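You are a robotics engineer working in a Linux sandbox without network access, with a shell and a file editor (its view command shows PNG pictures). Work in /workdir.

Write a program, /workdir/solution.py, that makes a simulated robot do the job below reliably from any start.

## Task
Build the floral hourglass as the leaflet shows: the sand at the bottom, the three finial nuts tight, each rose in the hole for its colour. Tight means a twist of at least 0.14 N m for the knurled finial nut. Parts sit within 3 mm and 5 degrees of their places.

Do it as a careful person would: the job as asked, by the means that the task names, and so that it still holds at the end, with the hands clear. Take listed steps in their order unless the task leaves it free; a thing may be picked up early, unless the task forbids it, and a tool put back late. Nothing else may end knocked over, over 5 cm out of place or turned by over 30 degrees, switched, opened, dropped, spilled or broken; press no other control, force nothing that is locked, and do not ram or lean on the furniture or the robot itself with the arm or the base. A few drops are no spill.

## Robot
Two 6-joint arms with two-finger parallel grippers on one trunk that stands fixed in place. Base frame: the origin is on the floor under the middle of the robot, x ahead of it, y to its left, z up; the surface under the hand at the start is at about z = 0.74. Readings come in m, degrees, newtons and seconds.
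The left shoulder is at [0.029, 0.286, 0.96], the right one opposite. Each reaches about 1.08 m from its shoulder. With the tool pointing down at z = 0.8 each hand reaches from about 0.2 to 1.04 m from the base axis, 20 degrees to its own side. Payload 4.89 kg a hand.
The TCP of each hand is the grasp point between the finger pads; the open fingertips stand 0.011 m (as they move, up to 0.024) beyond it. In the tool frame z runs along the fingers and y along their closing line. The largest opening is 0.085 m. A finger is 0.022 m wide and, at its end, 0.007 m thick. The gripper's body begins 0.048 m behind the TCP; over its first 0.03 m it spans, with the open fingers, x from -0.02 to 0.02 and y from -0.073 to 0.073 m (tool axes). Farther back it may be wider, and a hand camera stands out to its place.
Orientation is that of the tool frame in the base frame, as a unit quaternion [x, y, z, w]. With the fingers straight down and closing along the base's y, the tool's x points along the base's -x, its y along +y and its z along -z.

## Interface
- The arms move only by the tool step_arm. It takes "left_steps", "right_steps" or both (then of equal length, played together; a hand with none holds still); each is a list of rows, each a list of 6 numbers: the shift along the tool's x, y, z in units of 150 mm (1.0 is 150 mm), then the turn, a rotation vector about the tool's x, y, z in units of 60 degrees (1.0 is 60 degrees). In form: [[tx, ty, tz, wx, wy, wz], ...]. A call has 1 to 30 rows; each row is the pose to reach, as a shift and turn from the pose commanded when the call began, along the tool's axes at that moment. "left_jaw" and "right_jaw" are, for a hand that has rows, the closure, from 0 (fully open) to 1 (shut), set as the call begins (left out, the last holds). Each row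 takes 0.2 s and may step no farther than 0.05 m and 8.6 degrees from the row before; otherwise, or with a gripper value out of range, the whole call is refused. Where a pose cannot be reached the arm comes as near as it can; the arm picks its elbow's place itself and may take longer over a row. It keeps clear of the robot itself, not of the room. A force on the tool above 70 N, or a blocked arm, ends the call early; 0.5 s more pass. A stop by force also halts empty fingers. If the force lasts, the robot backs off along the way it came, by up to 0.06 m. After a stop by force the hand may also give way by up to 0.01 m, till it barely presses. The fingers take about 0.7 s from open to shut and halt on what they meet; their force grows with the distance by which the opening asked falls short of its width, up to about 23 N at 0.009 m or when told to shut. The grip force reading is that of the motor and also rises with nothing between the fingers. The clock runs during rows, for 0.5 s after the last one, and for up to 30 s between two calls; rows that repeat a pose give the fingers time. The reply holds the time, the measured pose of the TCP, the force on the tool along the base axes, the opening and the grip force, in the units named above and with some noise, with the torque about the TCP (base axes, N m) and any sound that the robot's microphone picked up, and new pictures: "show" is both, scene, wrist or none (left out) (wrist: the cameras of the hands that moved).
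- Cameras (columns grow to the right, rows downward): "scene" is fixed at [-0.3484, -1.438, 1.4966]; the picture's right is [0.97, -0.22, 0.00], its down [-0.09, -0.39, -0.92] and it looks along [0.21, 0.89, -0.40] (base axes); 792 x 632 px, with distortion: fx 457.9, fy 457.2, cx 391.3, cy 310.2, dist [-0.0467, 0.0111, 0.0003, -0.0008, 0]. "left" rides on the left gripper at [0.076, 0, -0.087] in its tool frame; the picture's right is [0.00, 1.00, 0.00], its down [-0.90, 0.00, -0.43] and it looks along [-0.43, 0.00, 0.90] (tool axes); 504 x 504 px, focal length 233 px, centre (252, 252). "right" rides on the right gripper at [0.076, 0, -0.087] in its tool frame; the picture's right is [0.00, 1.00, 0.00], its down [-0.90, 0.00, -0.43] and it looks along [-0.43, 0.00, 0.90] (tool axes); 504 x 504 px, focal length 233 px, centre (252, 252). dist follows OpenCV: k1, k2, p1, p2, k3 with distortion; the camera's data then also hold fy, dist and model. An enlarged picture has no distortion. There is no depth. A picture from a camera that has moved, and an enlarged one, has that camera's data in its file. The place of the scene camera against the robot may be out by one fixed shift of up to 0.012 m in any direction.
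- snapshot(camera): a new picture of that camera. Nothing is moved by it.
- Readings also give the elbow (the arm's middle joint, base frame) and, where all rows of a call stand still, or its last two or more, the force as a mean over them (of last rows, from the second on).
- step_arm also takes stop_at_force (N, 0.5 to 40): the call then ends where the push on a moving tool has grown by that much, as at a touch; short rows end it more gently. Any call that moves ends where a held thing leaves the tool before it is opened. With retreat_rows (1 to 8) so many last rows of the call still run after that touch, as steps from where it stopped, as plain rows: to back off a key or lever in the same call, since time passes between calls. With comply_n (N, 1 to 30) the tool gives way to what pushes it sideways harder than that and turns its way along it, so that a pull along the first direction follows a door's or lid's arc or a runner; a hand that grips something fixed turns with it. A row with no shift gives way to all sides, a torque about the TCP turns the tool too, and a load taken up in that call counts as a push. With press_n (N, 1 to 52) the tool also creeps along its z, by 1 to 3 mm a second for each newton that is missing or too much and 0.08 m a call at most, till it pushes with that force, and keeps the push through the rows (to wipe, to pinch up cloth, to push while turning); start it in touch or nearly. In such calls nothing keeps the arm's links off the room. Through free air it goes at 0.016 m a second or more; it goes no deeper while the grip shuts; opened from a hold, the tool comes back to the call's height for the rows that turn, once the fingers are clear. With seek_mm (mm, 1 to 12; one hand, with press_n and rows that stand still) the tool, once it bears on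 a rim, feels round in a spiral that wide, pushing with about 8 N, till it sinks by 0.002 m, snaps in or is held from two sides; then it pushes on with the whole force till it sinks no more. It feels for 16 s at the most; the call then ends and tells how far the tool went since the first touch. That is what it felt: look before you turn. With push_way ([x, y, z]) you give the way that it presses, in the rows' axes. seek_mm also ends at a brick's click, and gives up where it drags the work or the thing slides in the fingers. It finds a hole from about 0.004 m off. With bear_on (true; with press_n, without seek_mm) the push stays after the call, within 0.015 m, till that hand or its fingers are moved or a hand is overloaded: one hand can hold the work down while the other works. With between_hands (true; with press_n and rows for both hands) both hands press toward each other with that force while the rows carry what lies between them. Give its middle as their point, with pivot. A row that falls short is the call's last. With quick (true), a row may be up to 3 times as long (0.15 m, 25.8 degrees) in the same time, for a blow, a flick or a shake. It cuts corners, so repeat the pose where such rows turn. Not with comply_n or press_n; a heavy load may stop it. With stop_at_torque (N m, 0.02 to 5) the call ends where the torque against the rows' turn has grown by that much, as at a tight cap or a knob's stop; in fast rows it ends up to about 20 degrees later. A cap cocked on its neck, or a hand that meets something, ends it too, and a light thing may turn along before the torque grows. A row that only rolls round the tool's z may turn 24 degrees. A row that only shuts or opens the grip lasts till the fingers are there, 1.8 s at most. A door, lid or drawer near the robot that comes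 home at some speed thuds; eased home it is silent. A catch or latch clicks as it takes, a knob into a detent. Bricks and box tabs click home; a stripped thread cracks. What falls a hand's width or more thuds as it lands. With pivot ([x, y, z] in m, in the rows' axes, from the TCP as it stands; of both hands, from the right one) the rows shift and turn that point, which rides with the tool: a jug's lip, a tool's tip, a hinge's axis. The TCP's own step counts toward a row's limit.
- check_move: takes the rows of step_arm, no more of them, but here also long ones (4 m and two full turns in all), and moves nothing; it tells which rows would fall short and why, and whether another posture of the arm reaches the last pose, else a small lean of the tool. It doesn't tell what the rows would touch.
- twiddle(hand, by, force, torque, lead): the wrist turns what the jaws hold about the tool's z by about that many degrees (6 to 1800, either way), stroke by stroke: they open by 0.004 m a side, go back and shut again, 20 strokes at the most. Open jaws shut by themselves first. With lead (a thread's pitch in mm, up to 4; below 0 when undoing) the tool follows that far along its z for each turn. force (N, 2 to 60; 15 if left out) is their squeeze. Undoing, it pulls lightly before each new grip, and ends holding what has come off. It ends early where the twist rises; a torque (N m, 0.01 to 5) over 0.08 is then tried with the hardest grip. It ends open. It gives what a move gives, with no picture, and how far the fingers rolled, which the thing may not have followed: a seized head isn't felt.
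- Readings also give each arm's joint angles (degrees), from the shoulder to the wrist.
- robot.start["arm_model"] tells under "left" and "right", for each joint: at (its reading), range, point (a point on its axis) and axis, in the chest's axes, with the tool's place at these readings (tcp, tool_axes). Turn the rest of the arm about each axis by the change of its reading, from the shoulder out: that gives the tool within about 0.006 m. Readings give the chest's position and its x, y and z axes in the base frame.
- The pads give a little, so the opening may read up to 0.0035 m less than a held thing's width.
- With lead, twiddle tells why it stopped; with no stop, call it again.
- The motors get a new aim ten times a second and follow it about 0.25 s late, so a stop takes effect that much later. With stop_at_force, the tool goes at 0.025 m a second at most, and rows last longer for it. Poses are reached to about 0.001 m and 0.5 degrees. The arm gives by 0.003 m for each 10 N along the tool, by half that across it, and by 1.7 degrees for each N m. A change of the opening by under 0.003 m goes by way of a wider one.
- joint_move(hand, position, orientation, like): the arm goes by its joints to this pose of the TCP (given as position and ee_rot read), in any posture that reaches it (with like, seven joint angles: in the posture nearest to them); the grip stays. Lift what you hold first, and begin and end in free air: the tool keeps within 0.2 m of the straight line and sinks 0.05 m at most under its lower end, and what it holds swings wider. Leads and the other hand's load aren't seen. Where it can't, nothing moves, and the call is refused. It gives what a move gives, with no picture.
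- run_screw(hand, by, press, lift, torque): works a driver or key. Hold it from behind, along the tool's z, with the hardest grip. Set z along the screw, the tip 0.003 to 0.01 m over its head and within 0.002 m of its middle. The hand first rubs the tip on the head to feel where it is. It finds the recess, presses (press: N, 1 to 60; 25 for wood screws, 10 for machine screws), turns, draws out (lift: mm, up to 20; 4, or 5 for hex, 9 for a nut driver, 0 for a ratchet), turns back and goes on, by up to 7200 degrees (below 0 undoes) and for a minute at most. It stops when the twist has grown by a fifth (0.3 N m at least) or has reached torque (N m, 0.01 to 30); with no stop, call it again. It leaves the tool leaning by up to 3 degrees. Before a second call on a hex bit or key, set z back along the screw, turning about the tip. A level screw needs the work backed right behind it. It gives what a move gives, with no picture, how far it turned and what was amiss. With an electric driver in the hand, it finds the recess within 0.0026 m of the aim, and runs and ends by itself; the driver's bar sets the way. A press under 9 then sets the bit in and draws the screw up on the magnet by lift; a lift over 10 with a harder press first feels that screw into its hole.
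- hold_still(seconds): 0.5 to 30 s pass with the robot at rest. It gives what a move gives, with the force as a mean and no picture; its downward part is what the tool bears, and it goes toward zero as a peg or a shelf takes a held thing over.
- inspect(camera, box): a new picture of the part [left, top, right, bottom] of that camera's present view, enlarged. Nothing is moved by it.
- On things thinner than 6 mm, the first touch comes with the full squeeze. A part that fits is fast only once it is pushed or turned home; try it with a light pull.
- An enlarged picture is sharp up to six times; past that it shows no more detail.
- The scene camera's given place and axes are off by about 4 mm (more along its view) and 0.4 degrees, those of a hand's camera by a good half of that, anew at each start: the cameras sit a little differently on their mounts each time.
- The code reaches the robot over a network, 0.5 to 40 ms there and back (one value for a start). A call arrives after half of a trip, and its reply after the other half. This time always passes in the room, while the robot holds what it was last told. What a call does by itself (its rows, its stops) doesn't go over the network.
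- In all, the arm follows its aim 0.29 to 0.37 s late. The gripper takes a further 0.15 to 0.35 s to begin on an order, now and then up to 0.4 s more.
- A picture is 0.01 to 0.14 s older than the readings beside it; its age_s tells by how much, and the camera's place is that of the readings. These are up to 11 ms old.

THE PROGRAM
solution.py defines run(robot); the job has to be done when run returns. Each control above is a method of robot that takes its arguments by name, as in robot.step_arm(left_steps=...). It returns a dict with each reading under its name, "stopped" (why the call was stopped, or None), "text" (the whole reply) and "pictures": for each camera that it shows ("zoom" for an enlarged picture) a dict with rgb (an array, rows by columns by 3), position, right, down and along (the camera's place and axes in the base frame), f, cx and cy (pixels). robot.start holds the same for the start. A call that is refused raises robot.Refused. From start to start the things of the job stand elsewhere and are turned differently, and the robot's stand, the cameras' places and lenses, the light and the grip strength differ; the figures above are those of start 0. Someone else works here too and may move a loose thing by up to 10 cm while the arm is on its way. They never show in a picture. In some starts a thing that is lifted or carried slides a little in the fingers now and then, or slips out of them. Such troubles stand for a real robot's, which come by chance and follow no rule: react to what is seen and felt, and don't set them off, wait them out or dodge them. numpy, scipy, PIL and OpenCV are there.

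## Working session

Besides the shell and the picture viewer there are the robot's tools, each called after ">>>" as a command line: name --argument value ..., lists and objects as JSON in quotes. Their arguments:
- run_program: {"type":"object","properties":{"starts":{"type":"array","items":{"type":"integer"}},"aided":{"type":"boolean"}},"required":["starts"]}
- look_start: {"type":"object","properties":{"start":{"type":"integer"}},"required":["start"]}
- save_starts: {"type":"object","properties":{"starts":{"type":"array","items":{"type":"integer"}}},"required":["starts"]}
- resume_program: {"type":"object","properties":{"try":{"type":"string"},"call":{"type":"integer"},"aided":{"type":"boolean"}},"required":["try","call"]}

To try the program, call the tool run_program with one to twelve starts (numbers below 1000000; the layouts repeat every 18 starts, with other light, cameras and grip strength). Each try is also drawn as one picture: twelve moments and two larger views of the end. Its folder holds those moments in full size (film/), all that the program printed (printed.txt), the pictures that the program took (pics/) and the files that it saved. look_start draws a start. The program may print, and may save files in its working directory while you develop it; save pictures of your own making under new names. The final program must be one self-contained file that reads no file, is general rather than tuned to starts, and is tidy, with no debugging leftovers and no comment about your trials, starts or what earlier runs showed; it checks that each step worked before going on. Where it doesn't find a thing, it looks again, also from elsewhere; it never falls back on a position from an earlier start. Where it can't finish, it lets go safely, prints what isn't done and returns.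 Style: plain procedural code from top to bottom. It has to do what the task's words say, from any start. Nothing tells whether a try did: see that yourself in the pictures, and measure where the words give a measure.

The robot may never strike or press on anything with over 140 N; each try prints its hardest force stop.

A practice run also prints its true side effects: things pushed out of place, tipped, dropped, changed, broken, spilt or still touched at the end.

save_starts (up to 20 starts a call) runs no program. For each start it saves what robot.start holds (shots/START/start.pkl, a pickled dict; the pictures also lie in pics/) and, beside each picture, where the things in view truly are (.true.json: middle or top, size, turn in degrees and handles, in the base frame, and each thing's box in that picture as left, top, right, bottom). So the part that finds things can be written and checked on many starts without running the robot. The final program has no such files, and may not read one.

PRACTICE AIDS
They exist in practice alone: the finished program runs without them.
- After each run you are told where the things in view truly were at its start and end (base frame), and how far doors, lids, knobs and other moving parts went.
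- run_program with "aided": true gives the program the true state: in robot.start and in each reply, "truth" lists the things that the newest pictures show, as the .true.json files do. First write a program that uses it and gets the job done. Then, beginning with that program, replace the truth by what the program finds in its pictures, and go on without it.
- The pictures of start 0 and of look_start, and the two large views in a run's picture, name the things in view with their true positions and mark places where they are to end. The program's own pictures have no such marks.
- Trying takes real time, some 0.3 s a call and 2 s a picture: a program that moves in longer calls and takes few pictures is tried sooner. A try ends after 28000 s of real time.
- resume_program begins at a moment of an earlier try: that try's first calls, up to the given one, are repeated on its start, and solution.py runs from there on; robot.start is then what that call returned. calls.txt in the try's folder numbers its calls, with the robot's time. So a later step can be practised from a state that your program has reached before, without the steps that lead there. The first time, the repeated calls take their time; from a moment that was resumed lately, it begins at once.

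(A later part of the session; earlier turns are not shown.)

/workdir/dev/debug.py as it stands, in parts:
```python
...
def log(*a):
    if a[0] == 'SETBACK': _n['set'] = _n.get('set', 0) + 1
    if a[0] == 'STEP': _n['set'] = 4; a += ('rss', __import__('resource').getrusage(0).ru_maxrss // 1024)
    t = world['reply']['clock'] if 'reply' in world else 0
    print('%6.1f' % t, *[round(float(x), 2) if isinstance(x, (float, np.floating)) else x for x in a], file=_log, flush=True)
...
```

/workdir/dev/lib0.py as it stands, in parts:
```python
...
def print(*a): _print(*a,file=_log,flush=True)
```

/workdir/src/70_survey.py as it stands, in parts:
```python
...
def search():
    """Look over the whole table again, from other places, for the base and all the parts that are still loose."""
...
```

```bash
cd /workdir && ls runs/016_start12 && grep -n "thread" runs/016_start*/log.txt | head -60
```

```text
calls.txt
film
film.png
log.txt
pics
printed.txt
solution.py
views.pkl
runs/016_start10/log.txt:979: 616.3   thread 0.3 0.9
runs/016_start10/log.txt:1013: 640.0   thread 0.09 1.0
runs/016_start10/log.txt:1035: 658.5   thread 0.28 0.9
runs/016_start10/log.txt:1065: 681.9   thread 6.29 0.1
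runs/016_start10/log.txt:1177: 814.9   thread 3.25 0.0
runs/016_start10/log.txt:1297: 933.0   thread 6.42 0.1
runs/016_start12/log.txt:1020: 668.1   thread 5.81 0.0
runs/016_start12/log.txt:1131: 801.5   thread 1.81 0.0
runs/016_start12/log.txt:1251: 921.7   thread 1.34 0.0
runs/016_start14/log.txt:1007: 644.8   thread 0.45 1.3
runs/016_start14/log.txt:1043: 670.6   thread 2.95 0.0
runs/016_start14/log.txt:1154: 800.0   thread 3.14 0.0
runs/016_start14/log.txt:1275: 920.0   thread 3.93 0.0
runs/016_start15/log.txt:1014: 642.2   thread 6.36 0.0
runs/016_start15/log.txt:1139: 770.0   thread 5.97 0.0
runs/016_start15/log.txt:1264: 897.4   thread 0.61 1.5
runs/016_start15/log.txt:1299: 923.7   thread 0.28 1.9
runs/016_start15/log.txt:1317: 939.8   thread 0.54 1.1
runs/016_start15/log.txt:1341: 960.8   thread 6.46 0.1
runs/016_start16/log.txt:1344: 853.2   thread 4.55 0.1
runs/016_start16/log.txt:1463: 971.7   thread 6.01 0.0
runs/016_start16/log.txt:1583:1091.6   thread 6.21 0.0
runs/016_start17/log.txt:987: 618.8   thread 4.25 0.0
runs/016_start17/log.txt:1106: 737.0   thread 1.48 0.0
runs/016_start17/log.txt:1313: 875.0   thread -0.28 0.0
runs/016_start17/log.txt:1609:1060.4   thread -1.29 0.4
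runs/016_start17/log.txt:1643:1082.7   thread 0.36 0.8
runs/016_start17/log.txt:1663:1099.4   thread 0.64 1.3
runs/016_start17/log.txt:1683:1116.1   thread -0.35 0.3
runs/016_start17/log.txt:1703:1132.8   thread 0.32 1.8
runs/016_start17/log.txt:1739:1156.5   thread 0.41 0.9
runs/016_start17/log.txt:1759:1173.5   thread 0.31 0.5
runs/016_start17/log.txt:1777:1188.9   thread -0.47 0.1
runs/016_start17/log.txt:1795:1204.3   thread 0.64 1.4
runs/016_start17/log.txt:1813:1219.6   thread 0.15 0.8
runs/016_start17/log.txt:1831:1234.9   thread -0.31 1.3
runs/016_start17/log.txt:1849:1250.1   thread 0.47 0.4
runs/016_start17/log.txt:1873:1269.7   thread 0.37 0.8
runs/016_start17/log.txt:1891:1285.3   thread 0.14 2.1
runs/016_start17/log.txt:2087:1408.0   thread 0.41 0.8
runs/016_start17/log.txt:2147:1448.4   thread 0.3 1.0
runs/016_start17/log.txt:2193:1480.4   thread 0.33 0.8
runs/016_start17/log.txt:2322:1563.6   thread 0.1 0.6
runs/016_start17/log.txt:2340:1579.1   thread 0.32 1.0
runs/016_start17/log.txt:2358:1594.6   thread 0.12 0.8
runs/016_start17/log.txt:2376:1610.1   thread 0.41 1.0
runs/016_start17/log.txt:2410:1632.4   thread 0.11 0.9
runs/016_start17/log.txt:2428:1648.0   thread -1.47 0.0
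runs/016_start17/log.txt:2446:1663.5   thread 0.4 0.9
runs/016_start17/log.txt:2466:1680.6   thread 0.3 1.1
runs/016_start17/log.txt:2486:1697.6   thread -1.22 0.0
runs/016_start17/log.txt:2504:1714.0   thread -3.19 0.0
runs/016_start17/log.txt:2526:1732.3   thread 0.47 0.8
runs/016_start17/log.txt:2546:1748.9   thread 0.43 1.5
runs/016_start17/log.txt:2564:1764.3   thread 0.42 0.8
runs/016_start2/log.txt:1153: 747.4   thread 5.98 0.0
runs/016_start2/log.txt:1268: 885.9   thread 3.34 0.0
runs/016_start2/log.txt:1428:1041.3   thread 2.78 0.0
runs/016_start8/log.txt:1170: 757.8   thread 0.6 1.1
runs/016_start8/log.txt:1208: 783.8   thread 6.16 0.0
```

```bash
cd /workdir && awk '/STEP nut/{n++} n==1' runs/016_start2/log.txt | grep -v "^ *[0-9.]* *\(e\|v\) " | cut -c1-260 | tail -42
```

```text
 731.5       . 524 r 3 {} [722.9 -50.7 927.4] F [-0.5, 0.8, -0.7] Tz -0.02 gap 22.2 j7 -160.9 
 733.0       . 525 r 4 {} [722.7 -52.5 927.4] F [0.3, 0.0, 0.2] Tz 0.0 gap 22.2 j7 -161.0 
 734.5       . 526 r 4 {} [722.9 -51.1 926.6] F [-0.2, -0.6, -0.1] Tz 0.02 gap 22.2 j7 -160.9 
 736.0       . 527 r 4 {} [722.7 -51.9 926.8] F [0.1, 0.1, -1.2] Tz -0.05 gap 22.2 j7 -161.0 
 737.5       . 528 r 4 {} [721.4 -52.8 926.6] F [0.1, -0.1, -0.6] Tz -0.01 gap 22.2 j7 -161.0 
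 740.3       . 530 r 8 {'stop_at_force': 3.5} [721.6 -50.8 920.5] F [1.5, -0.7, -0.1] Tz -0.01 gap 22.2 j7 -160.8 stopped in row 7 (right hand): the force on the tool changed by as much as was asked; the commanded pose now lies on the row's line, as far along 
 740.3   slide False 5.15 entry 6.7
 741.2       . 531 r 1 {} [721.6 -50.9 920.5] F [0.3, 3.5, 1.6] Tz -0.02 gap 22.2 j7 -160.9 
 744.9       . 532 r 14 {'stop_at_torque': 0.1} [721.6 -51.1 919.5] F [0.4, -0.2, -0.7] Tz 0.06 gap 22.2 j7 167.8 
 746.4       . 533 r 4 {} [721.6 -51.1 919.5] F [0.0, -0.7, -5.8] Tz 0.0 gap 22.2 j7 167.9 
 747.4   thread 5.98 0.0
 748.2       . 535 r 1 {} [721.6 -51.  919.5] F [-0.7, -3.2, -3.0] Tz 0.02 gap 22.2 j7 167.9 
 750.0       . 536 r 1 {'right_jaw': 0.67} [721.6 -51.1 919.6] F [-0.1, -0.5, 1.0] Tz -0.04 gap 28.2 j7 167.9 
 753.8       . 537 r 16 {} [721.4 -50.2 920.3] F [-0.4, 0.2, -0.6] Tz 0.02 gap 28.2 j7 -167.8 
 755.7       . 538 r 6 {'right_jaw': 0.79} [722.3 -50.7 919.9] F [-0.8, -3.5, -0.2] Tz 0.01 gap 21.0 j7 -167.9 
 759.5       . 539 r 15 {'stop_at_torque': 0.1} [721.6 -51.1 918.9] F [-2.8, -2.9, 0.7] Tz 0.05 gap 20.3 j7 168.2 
 759.5   stroke 3.54 [-2.8, -2.9, 0.7]
 761.4       . 540 r 1 {'right_jaw': 0.67} [721.6 -51.2 918.9] F [0.5, 1.0, 0.6] Tz 0.0 gap 28.3 j7 168.4 
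 765.3       . 541 r 16 {} [721.4 -51.3 919.3] F [1.0, 0.7, -0.9] Tz -0.03 gap 28.3 j7 -168.1 
 767.4       . 542 r 6 {'right_jaw': 0.79} [721.7 -51.  919.3] F [-1.2, 0.8, 2.9] Tz 0.01 gap 21.9 j7 -168.1 
 771.1       . 543 r 15 {'stop_at_torque': 0.1} [721.8 -51.  918.6] F [0.4, -0.6, 0.3] Tz 0.03 gap 21.9 j7 167.4 
 771.1   stroke 3.24 [0.4, -0.6, 0.3]
 772.4       . 544 r 1 {'right_jaw': 0.67} [721.8 -51.  918.6] F [0.1, -0.7, 0.4] Tz 0.01 gap 28.5 j7 167.5 
 776.2       . 545 r 16 {} [721.5 -51.  918.4] F [0.6, 0.5, 0.5] Tz -0.02 gap 28.5 j7 -168.0 
 778.5       . 546 r 6 {'right_jaw': 0.79} [721.4 -51.2 918.5] F [0.7, 2.5, 0.5] Tz 0.01 gap 20.8 j7 -168.1 
 782.2       . 547 r 15 {'stop_at_torque': 0.1} [722.  -50.9 917.9] F [0.0, -0.7, -0.8] Tz 0.07 gap 20.5 j7 167.9 
 782.2   stroke 2.54 [0.0, -0.7, -0.8]
 783.9       . 548 r 1 {'right_jaw': 0.67} [722.  -50.9 917.9] F [-0.2, -0.2, 0.6] Tz 0.0 gap 28.0 j7 168.0 
 787.8       . 549 r 16 {} [722.6 -51.  917.6] F [-0.8, -0.9, -0.8] Tz 0.02 gap 28.0 j7 -167.9 
 789.9       . 550 r 6 {'right_jaw': 0.79} [722.4 -50.7 917.8] F [2.3, 0.9, 1.7] Tz -0.01 gap 21.8 j7 -167.9 
 794.2       . 551 r 15 {'stop_at_torque': 0.1} [721.6 -51.  916.4] F [-1.5, -2.5, 0.8] Tz -0.02 gap 20.2 j7 168.5 
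 794.2   stroke 1.04 [-1.5, -2.5, 0.8]
 795.5       . 552 r 1 {'right_jaw': 0.67} [721.7 -49.9 916.5] F [0.5, -1.0, 0.1] Tz -0.01 gap 28.1 j7 168.1 
 799.4       . 553 r 16 {} [721.3 -50.8 916.2] F [-0.2, 0.1, -0.3] Tz -0.03 gap 28.1 j7 -167.9 
 801.7       . 554 r 6 {'right_jaw': 0.79} [721.3 -50.8 915.4] F [0.0, 0.2, 0.9] Tz -0.01 gap 21.9 j7 -167.8 
 805.4       . 555 r 15 {'stop_at_torque': 0.1} [721.8 -50.7 915.2] F [0.1, -1.9, -0.4] Tz 0.06 gap 21.4 j7 168.0 
 805.4   stroke -0.16 [0.1, -1.9, -0.4]
 841.1       . 556 r 0 {'hand': 'right', 'by': 360, 'torque': 0.2, 'lead': 0.8} [721.8 -50.5 915.2] F [0.2, -0.4, 0.3] Tz 0.02 gap 34.0 j7 -17.1 the twist at the wrist rose to the torque asked for ('fingers rolled', 219.0) ('strokes', 4)
 841.1   twiddle -0.15 219.0 the twist at the wrist rose to the torque asked for
 842.6       . 557 r 1 {'right_jaw': 0.64} [721.8 -50.5 915.2] F [-1.2, 0.0, 0.3] Tz -0.02 gap 30.0 j7 -17.1 
 844.1       . 558 r 4 {} [722.  -50.7 970.5] F [-0.3, 0.7, 1.1] Tz 0.0 gap 30.0 j7 -17.1 
 844.1   seated [(array([ 0.1, -0.5,  0.6]), 0.82), (array([-0.3, -0.4,  0.2]), 0.76)] [182, 183]
```

```bash
cd /workdir && sed -n '1232,1275p' runs/016_start12/log.txt | grep -v "^ *[0-9.]* *\(v\) " | cut -c1-330; echo; sed -n '955,1070p' runs/016_start10/log.txt | grep -v "^ *[0-9.]* *\(e\|v\) " | cut -c1-200
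```

```text
 908.8   held [(array([-0.9,  0.3,  0.2]), np.float64(0.0), [0.77, 0.4, 0.57]), (array([-0.9,  0.3,  0.2]), np.float64(0.0), [0.77, 0.4, 0.57])] [186, 187, 188]
 908.8   follow [0.1 0.3] 0.01 0.97 [189, 190]
 908.8   deliver -1.13 344.95
 908.8     route 4 20 -2.63
 910.7       . 569 r 4 {} [657.  -88.3 945.4] F [0.0, -1.1, -0.2] Tz 0.01 gap 20.1 j7 -147.3 
 910.7       e [ 0.7  0.2 -0.2] 4
 912.0       . 570 r 3 {} [656.2 -88.1 928.4] F [1.1, -0.5, 0.5] Tz 0.03 gap 20.1 j7 -147.3 
 912.0       e [-0.1  0.4 -0.2] 4
 914.8       . 572 r 8 {'stop_at_force': 3.5} [656.1 -88.2 921.8] F [0.0, 0.2, 0.7] Tz 0.03 gap 20.1 j7 -147.3 stopped in row 6 (right hand): the force on the tool changed by as much as was asked; the commanded pose now lies on the row's line, as far along as the tool got
 914.8       e [-0.2  0.3  2.2] 4
 914.8   slide False 4.92 entry 6.7
 915.7       . 573 r 1 {} [656.1 -88.2 921.7] F [0.0, -0.2, 2.0] Tz -0.01 gap 20.1 j7 -147.3 
 915.7       e [0.  0.  0.7] 1
 919.2       . 574 r 14 {'stop_at_torque': 0.1} [656.5 -88.5 921.1] F [-3.0, -3.1, 1.1] Tz 0.02 gap 20.1 j7 167.9 
 919.2       e [ 0.4 -0.3  0.1] 1
 920.7       . 575 r 4 {} [656.5 -88.5 921.1] F [-3.6, -0.6, -2.0] Tz 0.05 gap 20.1 j7 168.0 
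 920.7       e [ 0.4 -0.3 -1.5] 1
 921.7   thread 1.34 0.0
 922.6       . 577 r 1 {} [656.5 -88.5 921.1] F [-0.3, 0.3, -2.5] Tz -0.03 gap 20.1 j7 167.8 
 922.6       e [ 0.2 -0.1 -0.3] 2
 923.5       . 578 r 1 {} [656.8 -88.  932.8] F [-1.8, 1.1, 6.6] Tz -0.03 gap 9.6 j7 167.7 
 923.5       e [0.5 0.4 0.9] 2
 924.5       . 579 r 14 {} [657.2 -88.5 936.2] F [-0.6, 1.1, 0.2] Tz -0.05 gap 0.0 j7 158.0 stopped in row 3 (right hand): the held thing left the tool; the commanded pose is now the measured one
 924.5       e [ 0.9 -0.1  4.3] 2
 924.5     route 4 20 20.0
 931.3       . 580 r 30 {} [656.5 -88.1 968.3] F [-0.3, 0.8, 0.0] Tz 0.05 gap 0.0 j7 -68.0 
 933.6       . 581 r 8 {} [657.2 -89.  948.3] F [-1.0, -0.9, 0.4] Tz -0.01 gap 0.0 j7 -100.5 
 933.6       e [ 1.5 -0.7 -0.3] 1
 933.6 SETBACK the nut slipped out
 933.6 SEARCH
 933.6     route 4 20 -56.16
 936.5       . 582 r 11 {'right_jaw': 0.0} [ 541.2 -281.1 1004.4] F [0.1, -0.6, -0.7] Tz 0.02 gap 85.3 j7 -74.0 
 936.5       e [-3.   0.7 -0.1] 1
 939.4       . 583 l 11 {} [ 554.6   33.1 1095.7] F [0.0, 0.2, 0.2] Tz 0.01 gap 85.3 j7 25.8 
 939.4       . 583 r 11 {} [ 554.9 -476.2 1096.9] F [-0.7, -0.8, -0.6] Tz -0.01 gap 85.3 j7 -21.8 
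 939.4       e [-0.1  0.8  0. ] 2
 939.4       e [0.1 1.4 1.2] 2
 941.4       . 586 l 6 {} [ 554.7  203.5 1094.8] F [0.2, 0.4, -0.3] Tz -0.03 gap 85.3 j7 9.3 
 941.4       . 586 r 6 {} [ 552.3 -305.7 1094.1] F [0.2, -0.5, 0.3] Tz 0.02 gap 85.3 j7 -2.0 
 941.4       e [-0.   1.2 -0.9] 3

 601.2     route 4 20 20.0
 604.4       . 427 r 12 {} [522.3 -51.7 947.5] F [0.2, 0.3, -0.5] Tz -0.01 gap 21.4 j7 -154.4 
 604.4   held [(array([ 0.9,  0.3, -0.7]), np.float64(0.1), [0.77, 0.77, 0.56]), (array([ 0.9,  0.3, -0.7]), np.float64(0.1), [0.77, 0.77, 0.56])] [165, 166, 167]
 604.4   follow [ 0.  -0.1] -0.03 0.95 [168, 169]
 604.4   deliver -0.87 0.05
 605.9       . 432 r 2 {} [521.4 -50.7 943.2] F [0.6, -0.2, -0.3] Tz -0.01 gap 21.4 j7 -154.3 
 607.2       . 433 r 3 {} [521.1 -51.8 926.5] F [-0.7, -1.5, 0.1] Tz -0.01 gap 21.4 j7 -154.4 
 609.5       . 435 r 8 {'stop_at_force': 3.5} [521.  -51.8 924.7] F [-0.2, 0.5, 0.1] Tz -0.02 gap 21.4 j7 -154.4 stopped in row 4 (right hand): the force on the tool changed by as much as was asked; t
 609.5   slide False 9.9 entry 6.7
 610.3       . 436 r 1 {} [521.1 -51.8 924.7] F [-0.9, 0.3, 3.2] Tz -0.01 gap 21.4 j7 -154.4 
 613.8       . 437 r 14 {'stop_at_torque': 0.1} [521.1 -50.7 924.3] F [0.3, -0.1, -0.5] Tz -0.01 gap 20.2 j7 167.7 
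 615.2       . 438 r 4 {} [521.1 -51.6 925.1] F [0.3, 0.8, -0.4] Tz 0.01 gap 20.2 j7 167.6 
 616.3   thread 0.3 0.9
 617.1       . 440 r 1 {} [521.1 -51.6 925.2] F [0.2, 1.0, 0.1] Tz 0.0 gap 20.2 j7 167.6 
 618.0       . 441 r 1 {} [521.2 -51.6 929.9] F [0.2, -0.2, -1.2] Tz 0.0 gap 20.2 j7 167.6 
 621.5       . 442 r 14 {} [521.3 -51.1 929.6] F [-0.1, -0.1, -0.6] Tz 0.0 gap 20.2 j7 -153.7 
 621.5     route 4 20 20.0
 624.6       . 443 r 12 {} [520.5 -50.  946.3] F [-0.1, -1.3, -0.2] Tz -0.01 gap 20.2 j7 -109.5 
 624.6     route 4 20 20.0
 627.7       . 445 r 12 {} [521.5 -51.  946.9] F [-0.5, -0.1, -0.2] Tz 0.02 gap 20.2 j7 -154.7 
 627.7   held [(array([ 0.5,  0.7, -0.2]), np.float64(0.1), [0.71, 0.72, 0.83]), (array([ 0.5,  0.7, -0.2]), np.float64(0.1), [0.71, 0.72, 0.83])] [170, 171, 172]
 627.7   follow [ 0.2 -0.1] -0.02 0.97 [173, 174]
 627.7   deliver -0.89 0.05
 629.2       . 450 r 2 {} [521.6 -49.9 943.7] F [-0.8, 0.6, -0.6] Tz 0.04 gap 20.2 j7 -154.6 
 630.5       . 451 r 3 {} [520.4 -51.  926.9] F [0.3, 0.0, -0.9] Tz 0.01 gap 20.2 j7 -154.6 
 633.1       . 453 r 9 {'stop_at_force': 3.5} [521.1 -50.2 923.8] F [0.4, -0.2, 0.2] Tz -0.01 gap 20.2 j7 -154.6 stopped in row 5 (right hand): the force on the tool changed by as much as was asked; t
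 633.1   slide False 9.17 entry 6.7
 633.9       . 454 r 1 {} [521.1 -50.1 922.9] F [1.0, 0.7, 0.2] Tz 0.01 gap 20.2 j7 -154.6 
 637.5       . 455 r 14 {'stop_at_torque': 0.1} [520.8 -50.2 923.4] F [-0.3, -0.2, -1.6] Tz 0.02 gap 20.2 j7 167.9 
 639.0       . 456 r 4 {} [520.8 -50.4 924.4] F [-0.3, 0.0, -0.2] Tz 0.02 gap 20.2 j7 167.9 
 640.0   thread 0.09 1.0
 640.9       . 458 r 1 {} [520.8 -50.4 924.4] F [0.4, -0.1, -0.3] Tz -0.01 gap 20.2 j7 167.9 
 641.7       . 459 r 1 {} [520.7 -50.1 929.4] F [-0.5, 0.5, -1.1] Tz 0.02 gap 20.2 j7 167.9 
 645.2       . 460 r 14 {} [521.  -50.3 929.7] F [-0.9, 0.2, -0.2] Tz -0.01 gap 20.2 j7 -154.1 
 646.2       . 461 r 2 {} [520.  -49.3 926.4] F [-0.5, 0.4, 0.5] Tz 0.01 gap 20.2 j7 -154.1 
 647.7       . 462 r 4 {} [519.1 -49.4 927.2] F [0.1, -0.3, -0.4] Tz -0.02 gap 20.2 j7 -154.0 
 649.1       . 463 r 4 {} [519.5 -50.5 925.8] F [-0.2, 0.7, -1.1] Tz -0.01 gap 20.2 j7 -154.2 
 651.6       . 465 r 8 {'stop_at_force': 3.5} [520.7 -49.4 923.3] F [1.8, -0.1, -1.1] Tz 0.01 gap 20.2 j7 -154.1 stopped in row 5 (right hand): the force on the tool changed by as much as was asked; t
 651.6   slide False 8.67 entry 6.7
 652.5       . 466 r 1 {} [520.6 -49.4 923.4] F [1.9, -0.3, -0.9] Tz 0.02 gap 20.2 j7 -154.1 
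 656.0       . 467 r 14 {'stop_at_torque': 0.1} [520.  -50.2 924. ] F [2.1, 0.7, 0.9] Tz 0.01 gap 20.2 j7 167.8 
 657.4       . 468 r 4 {} [520.4 -50.3 924.9] F [-0.7, 0.7, -1.4] Tz 0.0 gap 20.2 j7 167.5 
 658.5   thread 0.28 0.9
 659.3       . 470 r 1 {} [520.4 -50.3 924.9] F [0.2, 0.2, -0.7] Tz -0.01 gap 20.2 j7 167.5 
 660.2       . 471 r 1 {} [520.1 -51.1 928.7] F [0.6, 0.2, 0.3] Tz 0.0 gap 20.2 j7 167.4 
 663.6       . 472 r 14 {} [520.3 -50.  928.5] F [-0.8, -0.3, 0.3] Tz 0.01 gap 20.2 j7 -153.8 
 664.7       . 473 r 2 {} [520.1 -52.2 926.5] F [0.1, 0.0, -0.6] Tz 0.0 gap 20.2 j7 -154.9 
 666.2       . 474 r 4 {} [520.1 -51.8 926.7] F [-0.4, 0.1, -0.9] Tz -0.03 gap 20.2 j7 -154.8 
 668.5       . 476 r 9 {'stop_at_force': 3.5} [520.  -51.8 924.8] F [-0.2, -0.3, -0.2] Tz 0.04 gap 20.2 j7 -154.8 stopped in row 4 (right hand): the force on the tool changed by as much as was asked; 
 668.5   slide False 10.17 entry 6.7
 669.5   push [0.2 0.1 0. ]
 670.4       . 478 r 1 {} [520.1 -51.6 929.7] F [-0.2, 0.6, 0.0] Tz -0.01 gap 20.2 j7 -154.8 
 671.2       . 479 r 1 {} [520.2 -51.6 929.6] F [-0.4, 0.4, -1.0] Tz 0.01 gap 20.2 j7 -154.3 
 672.3       . 480 r 2 {} [521.3 -49.5 926.6] F [0.2, 0.5, -0.8] Tz -0.02 gap 20.2 j7 -154.2 
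 675.1       . 482 r 9 {'stop_at_force': 3.5} [520.7 -49.7 920.3] F [-0.2, 0.5, 0.4] Tz 0.03 gap 20.2 j7 -154.2 stopped in row 6 (right hand): the force on the tool changed by as much as was asked; th
 675.1   slide False 5.67 entry 6.7
 675.9       . 483 r 1 {} [520.7 -49.7 920.3] F [1.0, -0.1, -0.2] Tz 0.0 gap 20.2 j7 -154.2 
 679.4       . 484 r 14 {'stop_at_torque': 0.1} [521.  -50.1 919.4] F [-0.5, -3.2, 0.3] Tz 0.01 gap 20.2 j7 168.2 
 680.8       . 485 r 4 {} [521.  -50.1 919.5] F [-0.2, -1.1, -5.9] Tz -0.01 gap 20.2 j7 167.9 
 681.9   thread 6.29 0.1
 682.7       . 487 r 1 {} [521.  -50.1 919.4] F [0.4, -0.1, -1.0] Tz -0.04 gap 20.2 j7 167.9 
 684.0       . 488 r 1 {'right_jaw': 0.68} [521.  -50.1 919.5] F [0.2, -0.2, -0.4] Tz 0.03 gap 27.5 j7 167.9 
 687.9       . 489 r 16 {} [521.5 -49.  918.7] F [0.6, -0.4, -0.7] Tz -0.02 gap 27.5 j7 -168.2 
```

```bash
cd /workdir && for f in runs/016_start*/log.txt; do awk '/slide/{s=$4} /thread/{printf "%s/%s ", s, $3}' $f | cut -c1-200; echo; done; grep -n "slide True 1\.\|slide True 2\.\|slide True 0\." runs/016_start10/log.txt | head -3; grep -n "STEP" runs/016_start10/log.txt | tail -6
```

```text
9.9/0.3 9.17/0.09 8.67/0.28 5.67/6.29 5.25/3.25 5.51/6.42 

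4.89/5.81 5.18/1.81 4.92/1.34 

7.94/0.45 4.73/2.95 4.7/3.14 5.19/3.93 

5.09/6.36 5.25/5.97 8.34/0.61 8.19/0.28 9.99/0.54 5.29/6.46 

4.79/4.55 5.05/6.01 4.94/6.21 

6.71/4.25 4.93/1.48 9.81/-0.28 8.86/-1.29 9.7/0.36 9.9/0.64 9.6/-0.35 8.8/0.32 8.98/0.41 9.58/0.31 8.98/-0.47 8.48/0.64 8.28/0.15 8.88/-0.31 9.08/0.47 8.88/0.37 8.78/0.14 9.97/0.41 9.07/0.3 9.38/0.33 

5.15/5.98 5.5/3.34 5.21/2.78 

8.48/0.6 5.24/6.16 4.92/6.18 8.51/0.16 

1783:1303.0   slide True 1.61 entry 20
2084:1508.8   slide True 2.85 entry 20
2111:1524.9   slide True 2.88 entry 20
1242: 896.2 STEP nut [456.2 -88.6 896.8] rss 369
1362:1015.8 STEP pink [496.1  54.6 776.8] rss 369
1462:1092.4 STEP cream [448.3  33.6 776.8] rss 369
1525:1136.0 STEP cream [ 497.1 -156.5  776.8] rss 369
1691:1223.2 STEP pink [ 449.1 -136.5  776.8] rss 369
2295:1649.0 STEP orange [479.1 -51.5 912.3] rss 369
```

```bash
cd /workdir && sed -n '1691,1800p' runs/016_start10/log.txt | grep -v "^ *[0-9.]* *\(v\) " | cut -c1-230 | tail -72; sed -n '2230,2295p' runs/016_start10/log.txt | grep -v "^ *[0-9.]* *\(e\|v\) " | cut -c1-200 | tail -20
```

```text
1250.8   gripped 39.5 39 [-0.9 -1.  -0.4]
1252.3       . 782 r 4 {'stop_at_force': 12} [ 584.5 -291.4  784.1] F [1.0, 0.0, 0.8] Tz 0.03 gap 39.5 j7 57.9 
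1252.3       e [-0.8 -0.6 -0.4] 4
1253.6       . 783 r 3 {} [ 585.8 -290.7  827. ] F [0.2, -1.1, -0.5] Tz -0.02 gap 39.5 j7 58.0 
1253.6       e [ 0.5  0.1 -0.5] 4
1253.6   deliver -1.67 30.02
1253.6     route 4 20 0.0
1258.0       . 784 r 19 {} [ 448.3 -279.   801.5] F [0.6, 0.2, 0.1] Tz 0.0 gap 39.5 j7 166.4 
1258.0       e [-0.8 -0.4  0.1] 4
1260.9       . 785 r 19 {'stop_at_force': 3.5} [ 448.6 -279.   777.7] F [0.2, 0.2, 1.6] Tz 0.02 gap 39.5 j7 166.4 stopped in row 12 (right hand): the force on the tool changed by as much as was asked; the commanded pose now lies o
1260.9       e [-0.5 -0.4 11.3] 4
1262.2       . 786 r 1 {'right_jaw': 0.44} [ 448.6 -279.   777.7] F [-0.5, -0.4, 0.6] Tz -0.01 gap 47.3 j7 166.4 
1262.2       e [0. 0. 0.] 1
1263.7       . 787 r 4 {} [ 448.7 -279.   833.2] F [-0.1, 0.2, 0.2] Tz 0.02 gap 47.3 j7 166.3 
1263.7       e [0.1 0.  0.5] 1
1263.7     route 4 20 0.0
1264.5       . 788 r 1 {} [ 448.7 -279.   854. ] F [0.3, -0.2, 0.6] Tz 0.02 gap 47.3 j7 166.3 
1264.5       e [0.1 0.  0.1] 1
1269.6       . 789 r 22 {'right_jaw': 0.0} [ 497.6 -210.8  853.8] F [0.0, 0.0, 0.4] Tz 0.03 gap 84.8 j7 9.7 
1269.6       e [ 0.  -0.2 -0.1] 1
1269.6     route 4 20 -0.05
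1271.3       . 791 r 5 {'right_jaw': 0.0} [ 497.3 -351.   854. ] F [-0.3, 0.0, -0.2] Tz 0.02 gap 84.8 j7 -8.5 
1271.3       e [-0.3 -0.7  0.1] 2
1271.3   look pink(447.8,-280.4,766.2 t80/-150 s0.79) -> pink(453.8,-279.8,760.5 t65/-150 s0.82) 0.88 [254, 255]
1271.3   plan right -3.09 ((56, 0, 0), 8.5, 0.5, -2.3) lean 8.92 direct
1271.3     route 4 20 -21.33
1276.8       . 793 r 21 {'right_jaw': 0.35} [ 442.  -285.9  832.9] F [0.1, 0.1, 0.2] Tz 0.01 gap 55.4 j7 147.9 
1276.8       e [0.1 0.7 0.3] 3
1276.8   last look pink(454.5,-279.6,760.0 t65/-150 s0.88) 0.92 256
1277.9       . 795 r 2 {} [ 442.9 -285.8  824.5] F [-0.2, 1.3, -0.3] Tz 0.0 gap 55.4 j7 147.9 
1277.9       e [ 0.3  0.6 -0. ] 4
1281.6       . 796 r 15 {'stop_at_force': 5} [ 442.6 -286.8  777.1] F [-0.5, 0.2, -0.6] Tz -0.02 gap 55.4 j7 147.7 
1281.6       e [ 0.  -0.4 -0.4] 4
1283.5       . 797 r 1 {'right_jaw': 1.0} [ 442.5 -286.8  777.1] F [0.1, -0.9, -0.2] Tz 0.0 gap 39.1 j7 147.7 
1283.5       e [-0.1 -0.3 -0.3] 4
1283.5   gripped 39.1 39 [-0.1 -0.4 -0.4]
1284.9       . 798 r 4 {'stop_at_force': 12} [ 442.6 -285.8  789.5] F [0.1, 1.0, 0.3] Tz -0.01 gap 39.1 j7 147.9 
1284.9       e [0.  0.7 0.1] 4
1286.2       . 799 r 3 {} [ 442.6 -286.5  832. ] F [-0.8, 0.4, 0.0] Tz -0.03 gap 39.1 j7 147.8 
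1286.2       e [ 0.  -0.  -0.4] 4
1286.2     route 4 20 -149.86
1290.7       . 800 r 19 {} [ 441.6 -131.2  982.7] F [-0.4, -0.5, -0.2] Tz -0.02 gap 39.1 j7 63.5 
1290.7       e [0.8 0.3 0.4] 4
1290.7     route 4 20 -0.08
1293.0       . 802 r 8 {} [ 440.1 -138.8  982.4] F [-0.1, -0.4, 0.5] Tz -0.03 gap 39.1 j7 5.1 
1293.0       e [ 0.4 -0.   0.1] 4
1293.0   held [(array([-0.4,  0.5, -0.4]), np.float64(3.2), [0.64, 0.37, 0.64]), (array([-0.4,  0.5, -0.4]), np.float64(3.2), [0.64, 0.37, 0.64])] [257, 258, 259]
1293.0   follow [-0.2  0.2] 0.18 0.94 [260, 261]
1293.0   deliver -3.22 195.02
1293.0     route 4 20 -24.31
1295.6       . 807 r 7 {} [ 439.5 -136.7  838.2] F [-0.1, 0.1, 0.8] Tz -0.04 gap 39.1 j7 5.2 
1295.6       e [-0.1  1.2  0.2] 4
1296.8       . 808 r 3 {} [ 439.3 -137.8  821.3] F [0.3, -0.4, 0.7] Tz 0.0 gap 39.1 j7 5.1 
1296.8       e [-0.3  0.1  0.3] 4
1300.3       . 810 r 9 {'stop_at_force': 3.5} [ 440.  -137.7  812.2] F [-1.6, 1.2, 0.1] Tz 0.02 gap 39.1 j7 5.1 
1300.3       e [0.4 0.2 0.2] 4
1300.3   slide True 16.2 entry 20
1303.0       . 811 r 14 {'stop_at_force': 6.5} [ 440.  -137.7  797.6] F [0.3, 0.5, 0.5] Tz 0.01 gap 39.1 j7 5.1 
1303.0       e [0.4 0.2 6.6] 4
1303.0   slide True 1.61 entry 20
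1304.0       . 812 r 2 {} [ 439.8 -139.1  824.5] F [-1.0, -0.5, -0.2] Tz -0.01 gap 39.1 j7 5.0 
1304.0       e [-0.2 -1.4  0.5] 1
1304.0     route 4 20 -37.73
1307.2       . 813 r 12 {} [ 441.7 -131.5  981.8] F [0.2, -0.4, -0.6] Tz 0.02 gap 39.1 j7 65.4 
1307.2       e [ 0.3 -0.7  0.1] 1
1307.2     route 4 20 -0.04
1309.5       . 815 r 8 {} [ 440.  -137.6  981.9] F [0.9, 0.4, -0.2] Tz 0.0 gap 39.1 j7 5.5 
1309.5       e [0.4 0.3 0.2] 2
1309.5   held [(array([0.2, 0.1, 0.1]), np.float64(0.8), [0.38, 0.45, 0.66]), (array([0.2, 0.1, 0.1]), np.float64(0.8), [0.38, 0.45, 0.66])] [262, 263, 264]
1309.5   follow [-0.2  0.2] 0.18 0.95 [265, 266]
1309.5   deliver -2.83 195.02
1309.5     route 4 20 -23.64
1629.8       . 1052 r 12 {} [ 441.8 -131.2  982.1] F [-0.6, 0.1, 0.1] Tz -0.03 gap 38.7 j7 63.7 
1629.8     route 4 20 -0.1
1632.2       . 1054 r 8 {} [ 439.7 -138.1  982.1] F [0.1, -0.4, 0.7] Tz -0.02 gap 38.7 j7 4.9 
1632.2   held [(array([-0.1, -0.1,  1.7]), np.float64(1.0), [0.71, 0.3, 0.67]), (array([-0.1, -0.1,  1.7]), np.float64(1.0), [0.71, 0.3, 0.67])] [298, 299, 300]
1632.2   follow [-0.1  0. ] 0.18 0.96 [301, 302]
1632.2   deliver -2.23 195.02
1632.2     route 4 20 -22.6
1634.8       . 1059 r 7 {} [ 438.2 -137.4  840.7] F [-0.2, -0.2, 0.4] Tz 0.0 gap 38.7 j7 5.4 
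1636.0       . 1060 r 3 {} [ 438.2 -138.1  822.8] F [-0.3, 0.2, -0.3] Tz 0.02 gap 38.7 j7 5.3 
1639.3       . 1062 r 9 {'stop_at_force': 3.5} [ 439.5 -138.1  813.8] F [1.1, 1.0, -0.4] Tz 0.01 gap 38.7 j7 5.2 stopped in row 9 (right hand): the force on the tool changed by as much as was asked; t
1639.3   slide False 16.16 entry 20
1640.4   push [0.9 0.3 0. ]
1641.4       . 1064 r 2 {} [ 439.5 -138.3  815.9] F [-0.2, 0.2, -0.3] Tz -0.01 gap 38.7 j7 5.2 
1644.7       . 1065 r 16 {'stop_at_force': 6.5} [ 439.6 -138.3  797.7] F [0.2, 0.7, 1.0] Tz -0.01 gap 38.7 j7 5.2 stopped in row 14 (right hand): the force on the tool changed by as much as was asked;
1644.7   slide False 0.12 entry 20
1646.3       . 1066 r 7 {'stop_at_force': 7} [ 439.4 -138.4  797.7] F [1.4, 0.5, 0.8] Tz -0.03 gap 38.7 j7 5.2 stopped in row 5 (right hand): the force on the tool changed by as much as was asked; the
1647.6       . 1067 r 1 {'right_jaw': 0.45} [ 439.5 -138.4  797.8] F [0.3, 0.0, -0.1] Tz 0.04 gap 47.2 j7 5.3 
1649.0       . 1068 r 4 {} [ 439.8 -138.2  852.6] F [-0.6, 0.0, 0.8] Tz -0.02 gap 47.2 j7 5.3 
1649.0   seated [(array([ 0., -1.,  1.]), 0.9), (array([-0.4, -0.1,  0.9]), 0.86)] [303, 304]
1649.0 STEP orange [479.1 -51.5 912.3] rss 369
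```

```bash
cd /workdir && grep -n "^ *81[01]\b" runs/016_start10/calls.txt | cut -c1-600; grep -B3 "slide True" runs/016_start10/log.txt | awk '$1>1300 && $1<1645' | grep "6.5}" | cut -c1-170; awk '$1>1300 && $1<1645' runs/016_start10/log.txt | grep "slide\|SETB" | awk '{printf "%s %s %s; ", $2,$3,$4}'
```

```text
810:810 1300.3 s step_arm
811:811 1303.0 s step_arm
1303.0       . 811 r 14 {'stop_at_force': 6.5} [ 440.  -137.7  797.6] F [0.3, 0.5, 0.5] Tz 0.01 gap 39.1 j7 5.1 
1322.0       . 826 r 14 {'stop_at_force': 6.5} [ 439.4 -137.8  800.9] F [-0.6, -0.6, -0.7] Tz -0.02 gap 39.1 j7 5.2 
1331.1       . 832 r 14 {'stop_at_force': 6.5} [ 438.5 -137.7  801.5] F [0.1, -0.6, -1.1] Tz -0.03 gap 39.1 j7 4.7 
1341.0       . 839 r 17 {'stop_at_force': 6.5} [ 439.6 -138.1  802. ] F [0.5, 0.2, -0.2] Tz -0.01 gap 39.1 j7 5.2 
1350.2       . 845 r 14 {'stop_at_force': 6.5} [ 439.5 -137.5  801. ] F [0.1, -0.5, 0.2] Tz 0.02 gap 39.1 j7 5.0 
1374.3       . 865 r 14 {'stop_at_force': 6.5} [ 438.8 -136.8  805.1] F [0.9, -1.0, 0.0] Tz 0.04 gap 39.1 j7 5.0 
1381.5       . 870 r 14 {'stop_at_force': 6.5} [ 439.3 -138.7  803.7] F [-2.4, 4.0, 1.5] Tz 0.04 gap 39.1 j7 5.1 
1392.8       . 878 r 16 {'stop_at_force': 6.5} [ 441.5 -137.   801.2] F [-2.5, -1.2, 0.8] Tz -0.03 gap 39.1 j7 4.5 
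1407.3       . 889 r 14 {'stop_at_force': 6.5} [ 441.1 -138.4  802.7] F [-1.0, 2.8, 0.6] Tz 0.02 gap 39.1 j7 5.1 
1428.0       . 905 r 14 {'stop_at_force': 6.5} [ 441.4 -137.4  801.2] F [-0.8, -0.6, -0.6] Tz -0.02 gap 39.1 j7 4.8 
1469.6       . 933 r 14 {'stop_at_force': 6.5} [ 438.2 -137.9  801.2] F [-0.6, 0.0, -0.2] Tz -0.01 gap 38.2 j7 5.2 
1486.0       . 946 r 14 {'stop_at_force': 6.5} [ 438.4 -138.8  801.9] F [-0.2, -0.1, 0.6] Tz -0.03 gap 38.2 j7 4.8 
1493.6       . 951 r 14 {'stop_at_force': 6.5} [ 438.1 -137.8  801.9] F [0.1, -0.8, -1.6] Tz 0.02 gap 38.2 j7 5.0 
1508.8       . 962 r 14 {'stop_at_force': 6.5} [ 438.5 -138.3  800.6] F [-1.0, -0.2, 0.9] Tz 0.0 gap 38.2 j7 4.9 
1524.9       . 975 r 14 {'stop_at_force': 6.5} [ 438.1 -138.6  801. ] F [0.7, -1.1, -0.2] Tz 0.04 gap 38.2 j7 5.2 
1533.0       . 980 r 14 {'stop_at_force': 6.5} [ 437.6 -138.2  800.7] F [0.3, -0.3, -0.2] Tz 0.01 gap 38.2 j7 5.0 
1557.0       . 998 r 14 {'stop_at_force': 6.5} [ 437.2 -138.5  800.9] F [-0.4, 0.0, 0.2] Tz -0.03 gap 38.2 j7 4.7 
slide True 16.2; slide True 1.61; slide True 16.16; slide True 4.76; slide True 16.38; slide True 5.36; slide False 17.86; slide True 5.88; slide True 15.95; slide True 4.85; slide False 18.15; slide True 16.55; slide True 8.85; slide True 16.28; slide True 7.48; slide False 17.63; slide True 4.9; slide False 20.43; slide True 16.55; slide True 6.45; slide False 20.3; slide False 20.37; slide True 16.5; slide True 4.93; SETBACK the pink; slide True 16.85; slide True 3.35; slide True 15.85; slide True 4.15; slide True 16.05; slide True 4.15; slide False 18.25; slide True 15.75; slide True 2.85; slide True 15.68; slide True 2.88; slide True 16.18; slide True 2.53; slide False 18.58; slide False 19.08; slide True 15.89; slide True 2.79; slide False 20.18; slide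 False 20.28; slide False 20.38; slide False 20.18; SETBACK the pink; slide False 18.94; slide False 16.16; slide False 0.12; 
```

```bash
cd /workdir && cat > /tmp/g.py <<'E'
import re,glob
for f in sorted(glob.glob('runs/01[3-6]_*/log.txt')):
    L=open(f).read().splitlines(); last=0
    for i,l in enumerate(L):
        m=re.match(r'\s*([\d.]+)\s+\. (\d+) (\w) (\d+) (\{.*?\})',l)
        if m:
            t=float(m[1]); n=int(m[4])
            e=re.search(r'e \[(.*?)\]',L[i+1]) if i+1<len(L) else None
            if e and 'stopped' not in l and t!=last:
                e=[float(x) for x in e[1].split()]
                if max(map(abs,e))>3.5 or t-last<n*0.2+0.3: print(f[5:16],round(t-last,1),n,e,l[:150].strip())
            last=t
E
python3 /tmp/g.py | cut -c1-190 | head -50
```

```text
015_start3/ 1.7 5 [-3.6, 0.4, 0.2] 126.7       . 93 r 5 {'right_jaw': 0.0} [ 375.6 -360.6  845.3] F [-0.9, 0.6, -0.8] Tz 0.0 gap 85.1 j7 -14.2
016_start10 2.7 14 [0.4, 0.2, 6.6] 1303.0       . 811 r 14 {'stop_at_force': 6.5} [ 440.  -137.7  797.6] F [0.3, 0.5, 0.5] Tz 0.01 gap 39.1 j7 5.1
016_start10 2.3 14 [0.0, 0.3, 9.8] 1322.0       . 826 r 14 {'stop_at_force': 6.5} [ 439.4 -137.8  800.9] F [-0.6, -0.6, -0.7] Tz -0.02 gap 39.1 j7 5.2
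016_start10 2.1 14 [-0.3, -0.1, 10.4] 1331.1       . 832 r 14 {'stop_at_force': 6.5} [ 438.5 -137.7  801.5] F [0.1, -0.6, -1.1] Tz -0.03 gap 39.1 j7 4.7
016_start10 2.6 17 [0.4, 0.4, 10.9] 1341.0       . 839 r 17 {'stop_at_force': 6.5} [ 439.6 -138.1  802. ] F [0.5, 0.2, -0.2] Tz -0.01 gap 39.1 j7 5.2
016_start10 2.1 14 [-0.4, -0.0, 9.9] 1350.2       . 845 r 14 {'stop_at_force': 6.5} [ 439.5 -137.5  801. ] F [0.1, -0.5, 0.2] Tz 0.02 gap 39.1 j7 5.0
016_start10 1.7 14 [0.6, 0.3, 13.8] 1374.3       . 865 r 14 {'stop_at_force': 6.5} [ 438.8 -136.8  805.1] F [0.9, -1.0, 0.0] Tz 0.04 gap 39.1 j7 5.0
016_start10 1.8 14 [-0.1, 0.9, 12.4] 1381.5       . 870 r 14 {'stop_at_force': 6.5} [ 439.3 -138.7  803.7] F [-2.4, 4.0, 1.5] Tz 0.04 gap 39.1 j7 5.1
016_start10 2.6 16 [0.1, 0.6, 9.9] 1392.8       . 878 r 16 {'stop_at_force': 6.5} [ 441.5 -137.   801.2] F [-2.5, -1.2, 0.8] Tz -0.03 gap 39.1 j7 4.5
016_start10 2.1 14 [-0.1, 0.9, 11.4] 1407.3       . 889 r 14 {'stop_at_force': 6.5} [ 441.1 -138.4  802.7] F [-1.0, 2.8, 0.6] Tz 0.02 gap 39.1 j7 5.1
016_start10 2.2 14 [-0.1, -0.1, 9.9] 1428.0       . 905 r 14 {'stop_at_force': 6.5} [ 441.4 -137.4  801.2] F [-0.8, -0.6, -0.6] Tz -0.02 gap 39.1 j7 4.8
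016_start10 2.3 14 [-0.0, 0.6, 8.4] 1469.6       . 933 r 14 {'stop_at_force': 6.5} [ 438.2 -137.9  801.2] F [-0.6, 0.0, -0.2] Tz -0.01 gap 38.2 j7 5.2
016_start10 2.5 14 [0.0, 0.0, 9.1] 1486.0       . 946 r 14 {'stop_at_force': 6.5} [ 438.4 -138.8  801.9] F [-0.2, -0.1, 0.6] Tz -0.03 gap 38.2 j7 4.8
016_start10 2.2 14 [0.3, 0.5, 9.1] 1493.6       . 951 r 14 {'stop_at_force': 6.5} [ 438.1 -137.8  801.9] F [0.1, -0.8, -1.6] Tz 0.02 gap 38.2 j7 5.0
016_start10 2.4 14 [-0.3, -0.1, 7.8] 1508.8       . 962 r 14 {'stop_at_force': 6.5} [ 438.5 -138.3  800.6] F [-1.0, -0.2, 0.9] Tz 0.0 gap 38.2 j7 4.9
016_start10 2.4 14 [-0.2, 0.1, 7.9] 1524.9       . 975 r 14 {'stop_at_force': 6.5} [ 438.1 -138.6  801. ] F [0.7, -1.1, -0.2] Tz 0.04 gap 38.2 j7 5.2
016_start10 2.5 14 [0.4, -0.5, 7.6] 1533.0       . 980 r 14 {'stop_at_force': 6.5} [ 437.6 -138.2  800.7] F [0.3, -0.3, -0.2] Tz 0.01 gap 38.2 j7 5.0
016_start10 2.5 14 [0.4, 0.5, 7.8] 1557.0       . 998 r 14 {'stop_at_force': 6.5} [ 437.2 -138.5  800.9] F [-0.4, 0.0, 0.2] Tz -0.03 gap 38.2 j7 4.7
016_start15 2.1 7 [1.4, 3.6, -1.4] 39.4       . 48 l 7 {} [ 547.4  187.7 1002.9] F [0.0, -0.3, 0.3] Tz 0.01 gap 85.3 j7 -58.5
016_start15 28.9 11 [-5.1, -0.7, 2.5] 82.9       . 60 l 11 {'left_jaw': 0.0} [828.5 223.4 891.2] F [0.5, 0.5, -0.1] Tz -0.01 gap 85.3 j7 4.6
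016_start15 1.7 5 [1.0, -5.2, 1.4] 84.6       . 62 l 5 {'left_jaw': 0.0} [834.6  79.1 890.1] F [-0.4, 0.6, -1.1] Tz 0.04 gap 85.3 j7 14.6
016_start15 3.4 13 [1.0, -3.8, -2.9] 142.2       . 100 r 13 {} [679.9 -53.4 916.6] F [-0.4, 0.2, -0.9] Tz -0.02 gap 58.0 j7 19.8
016_start15 1.8 5 [1.4, 4.2, 4.6] 261.6       . 192 l 5 {'left_jaw': 0.0} [520.  325.2 854.2] F [-0.5, 0.5, 0.1] Tz 0.03 gap 85.3 j7 -5.3
016_start15 1.3 3 [-4.2, -1.7, -1.9] 272.7       . 200 l 3 {} [464.2 248.9 846. ] F [-0.2, -0.5, -1.0] Tz 0.02 gap 13.9 j7 5.1
016_start15 1.7 5 [1.6, 4.1, 0.2] 310.5       . 225 l 5 {'left_jaw': 0.0} [764.2 211.1 845.7] F [0.0, 0.3, -0.3] Tz 0.03 gap 85.2 j7 6.1
016_start15 3.4 13 [1.5, 4.2, 2.9] 448.0       . 323 l 13 {} [723.8 -46.3 975.6] F [0.1, 0.0, 0.4] Tz 0.02 gap 12.9 j7 -34.2
016_start15 1.8 5 [-0.2, 4.0, -2.5] 469.0       . 341 l 5 {'left_jaw': 0.0} [575.4 333.2 856.1] F [0.3, -0.5, 0.4] Tz 0.03 gap 85.3 j7 -5.0
016_start15 3.2 12 [3.2, 0.6, -3.9] 580.8       . 417 l 12 {} [682.1 -49.  946.6] F [0.0, 0.6, -1.5] Tz 0.0 gap 23.7 j7 27.1
016_start15 4.9 20 [-3.7, -0.4, -2.0] 1097.8       . 657 r 20 {} [685.   56.4 984.7] F [-0.1, 0.0, -0.4] Tz 0.03 gap 38.4 j7 43.8
016_start16 1.7 5 [-0.6, 4.5, -0.4] 372.6       . 273 l 5 {'left_jaw': 0.0} [516.5 305.3 833.7] F [0.4, 0.3, -0.1] Tz 0.06 gap 85.2 j7 -2.4
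016_start17 0.8 1 [0.9, -1.8, -8.0] 738.7       . 506 r 1 {} [605.6 -13.3 923.9] F [1.9, -2.1, -21.3] Tz -0.03 gap 20.5 j7 167.8
016_start17 1.2 3 [0.3, 0.1, 10.1] 865.4       . 589 r 3 {} [604.7 -11.3 938.8] F [0.1, -1.3, 19.8] Tz -0.03 gap 20.6 j7 -139.3
016_start17 1.2 3 [0.2, -0.0, 9.6] 1050.8       . 747 r 3 {} [604.9 -11.5 939. ] F [-1.3, -3.7, 18.5] Tz 0.0 gap 20.6 j7 -139.1
016_start17 1.2 3 [0.4, -0.1, 9.3] 1328.0       . 934 r 3 {} [604.9 -11.7 938.4] F [-2.1, -1.6, 19.7] Tz 0.01 gap 20.5 j7 -139.3
016_start17 1.2 3 [0.6, -0.1, 7.0] 1524.0       . 1095 r 3 {} [605.5 -11.7 935.1] F [-1.3, -1.5, 13.8] Tz 0.0 gap 20.5 j7 -139.1
016_start17 1.8 1 [0.7, 0.5, 4.0] 1543.5       . 1114 r 1 {} [606.8 -11.  934.3] F [-1.6, -2.2, 7.9] Tz 0.0 gap 20.5 j7 -139.5
016_start17 0.8 1 [0.3, 0.5, 3.8] 1544.3       . 1115 r 1 {} [606.4 -11.  934.1] F [-1.5, -1.5, 8.4] Tz -0.02 gap 20.5 j7 -138.9
016_start17 1.3 3 [1.0, -0.2, 6.4] 1552.3       . 1124 r 3 {} [605.8 -11.6 933.7] F [-0.1, -1.4, 11.1] Tz -0.03 gap 20.5 j7 -139.2
016_start17 1.4 4 [0.6, 0.1, 3.7] 1553.7       . 1125 r 4 {} [605.4 -11.3 931. ] F [1.5, -1.7, 19.8] Tz 0.01 gap 20.3 j7 -139.4
016_start2/ 1.5 4 [1.5, -0.1, -3.8] 80.9       . 62 l 4 {'left_jaw': 0.0} [872.9 101.5 888.8] F [1.2, 0.0, -0.1] Tz -0.01 gap 85.1 j7 13.2
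016_start2/ 3.8 15 [-2.5, 3.7, 0.9] 123.2       . 86 l 15 {} [676.8 -46.3 907.3] F [1.2, 0.2, -1.2] Tz -0.01 gap 49.5 j7 27.0
016_start2/ 1.8 5 [4.2, -0.7, -1.6] 225.2       . 168 l 5 {'left_jaw': 0.0} [732.8 112.2 856. ] F [0.6, -0.8, 1.0] Tz -0.01 gap 85.3 j7 -45.8
016_start2/ 1.7 5 [0.8, 1.6, -4.9] 371.2       . 266 l 5 {'left_jaw': 0.0} [513.  307.9 830.2] F [0.3, -0.1, 1.2] Tz 0.0 gap 85.2 j7 -2.7
016_start2/ 1.9 4 [-1.5, -2.4, -3.7] 373.1       . 268 l 4 {'left_jaw': 0.57} [461.  234.5 818.1] F [-0.3, -0.3, 0.7] Tz 0.01 gap 36.6 j7 -7.7
016_start2/ 1.7 5 [0.4, 0.7, 4.5] 705.9       . 507 r 5 {'right_jaw': 0.0} [578.  -64.5 863.3] F [0.6, 0.6, 0.1] Tz 0.03 gap 85.5 j7 24.1
016_start2/ 3.7 5 [-0.9, -3.7, 1.4] 1131.5       . 696 l 5 {'left_jaw': 0.0} [ 497.9  256.2 1047.7] F [-0.4, 0.1, -0.4] Tz 0.0 gap 85.2 j7 -71.4
016_start2/ 3.4 5 [0.6, -3.7, 0.8] 1250.5       . 776 l 5 {'left_jaw': 0.0} [ 544.7  177.7 1004.9] F [-0.5, -0.9, 0.0] Tz 0.01 gap 85.2 j7 -56.5
016_start2/ 1.8 5 [1.6, -3.6, -1.6] 1290.3       . 804 r 5 {'right_jaw': 0.0} [ 793.3 -420.6  846.4] F [-0.4, 0.2, -0.1] Tz 0.02 gap 85.1 j7 -10.7
016_start2/ 1.9 6 [1.2, 5.1, 0.3] 1363.6       . 852 r 6 {'right_jaw': 0.0} [ 784.9 -325.7  907.7] F [-0.9, 0.2, -0.4] Tz 0.0 gap 85.2 j7 -3.4
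016_start2/ 2.7 10 [4.0, 1.1, -0.1] 1435.6       . 893 r 10 {'right_jaw': 0.0} [ 548.  -281.7 1003.9] F [-0.6, 0.2, 0.2] Tz 0.04 gap 85.1 j7 -73.5
```

```bash
cd /workdir && cat > solution.py <<'E'
import numpy as np
from scipy.spatial.transform import Rotation
def run(robot):
    r=robot.start
    for k in range(3):
        R=Rotation.from_quat(r['right_ee_rot']).as_matrix()
        d=[1.5,3,4.5,6,11,12.5,14,15.5,17,18.5,20,21,21,21] if k==0 else [1.5,3,4.5,6,7.5,9,9,9]
        rows=[list(np.array([0,0,-x])@R/150)+[0,0,0] for x in d]
        r=robot.step_arm(right_steps=rows,stop_at_force=6.5)
        print(repr(r['stopped']),r['right_position'],r['clock'])
        print('\n'.join(l for l in r['text'].splitlines() if not l.startswith(('left','right_','chest')))[:700])
E
```

```text
(no output)
```

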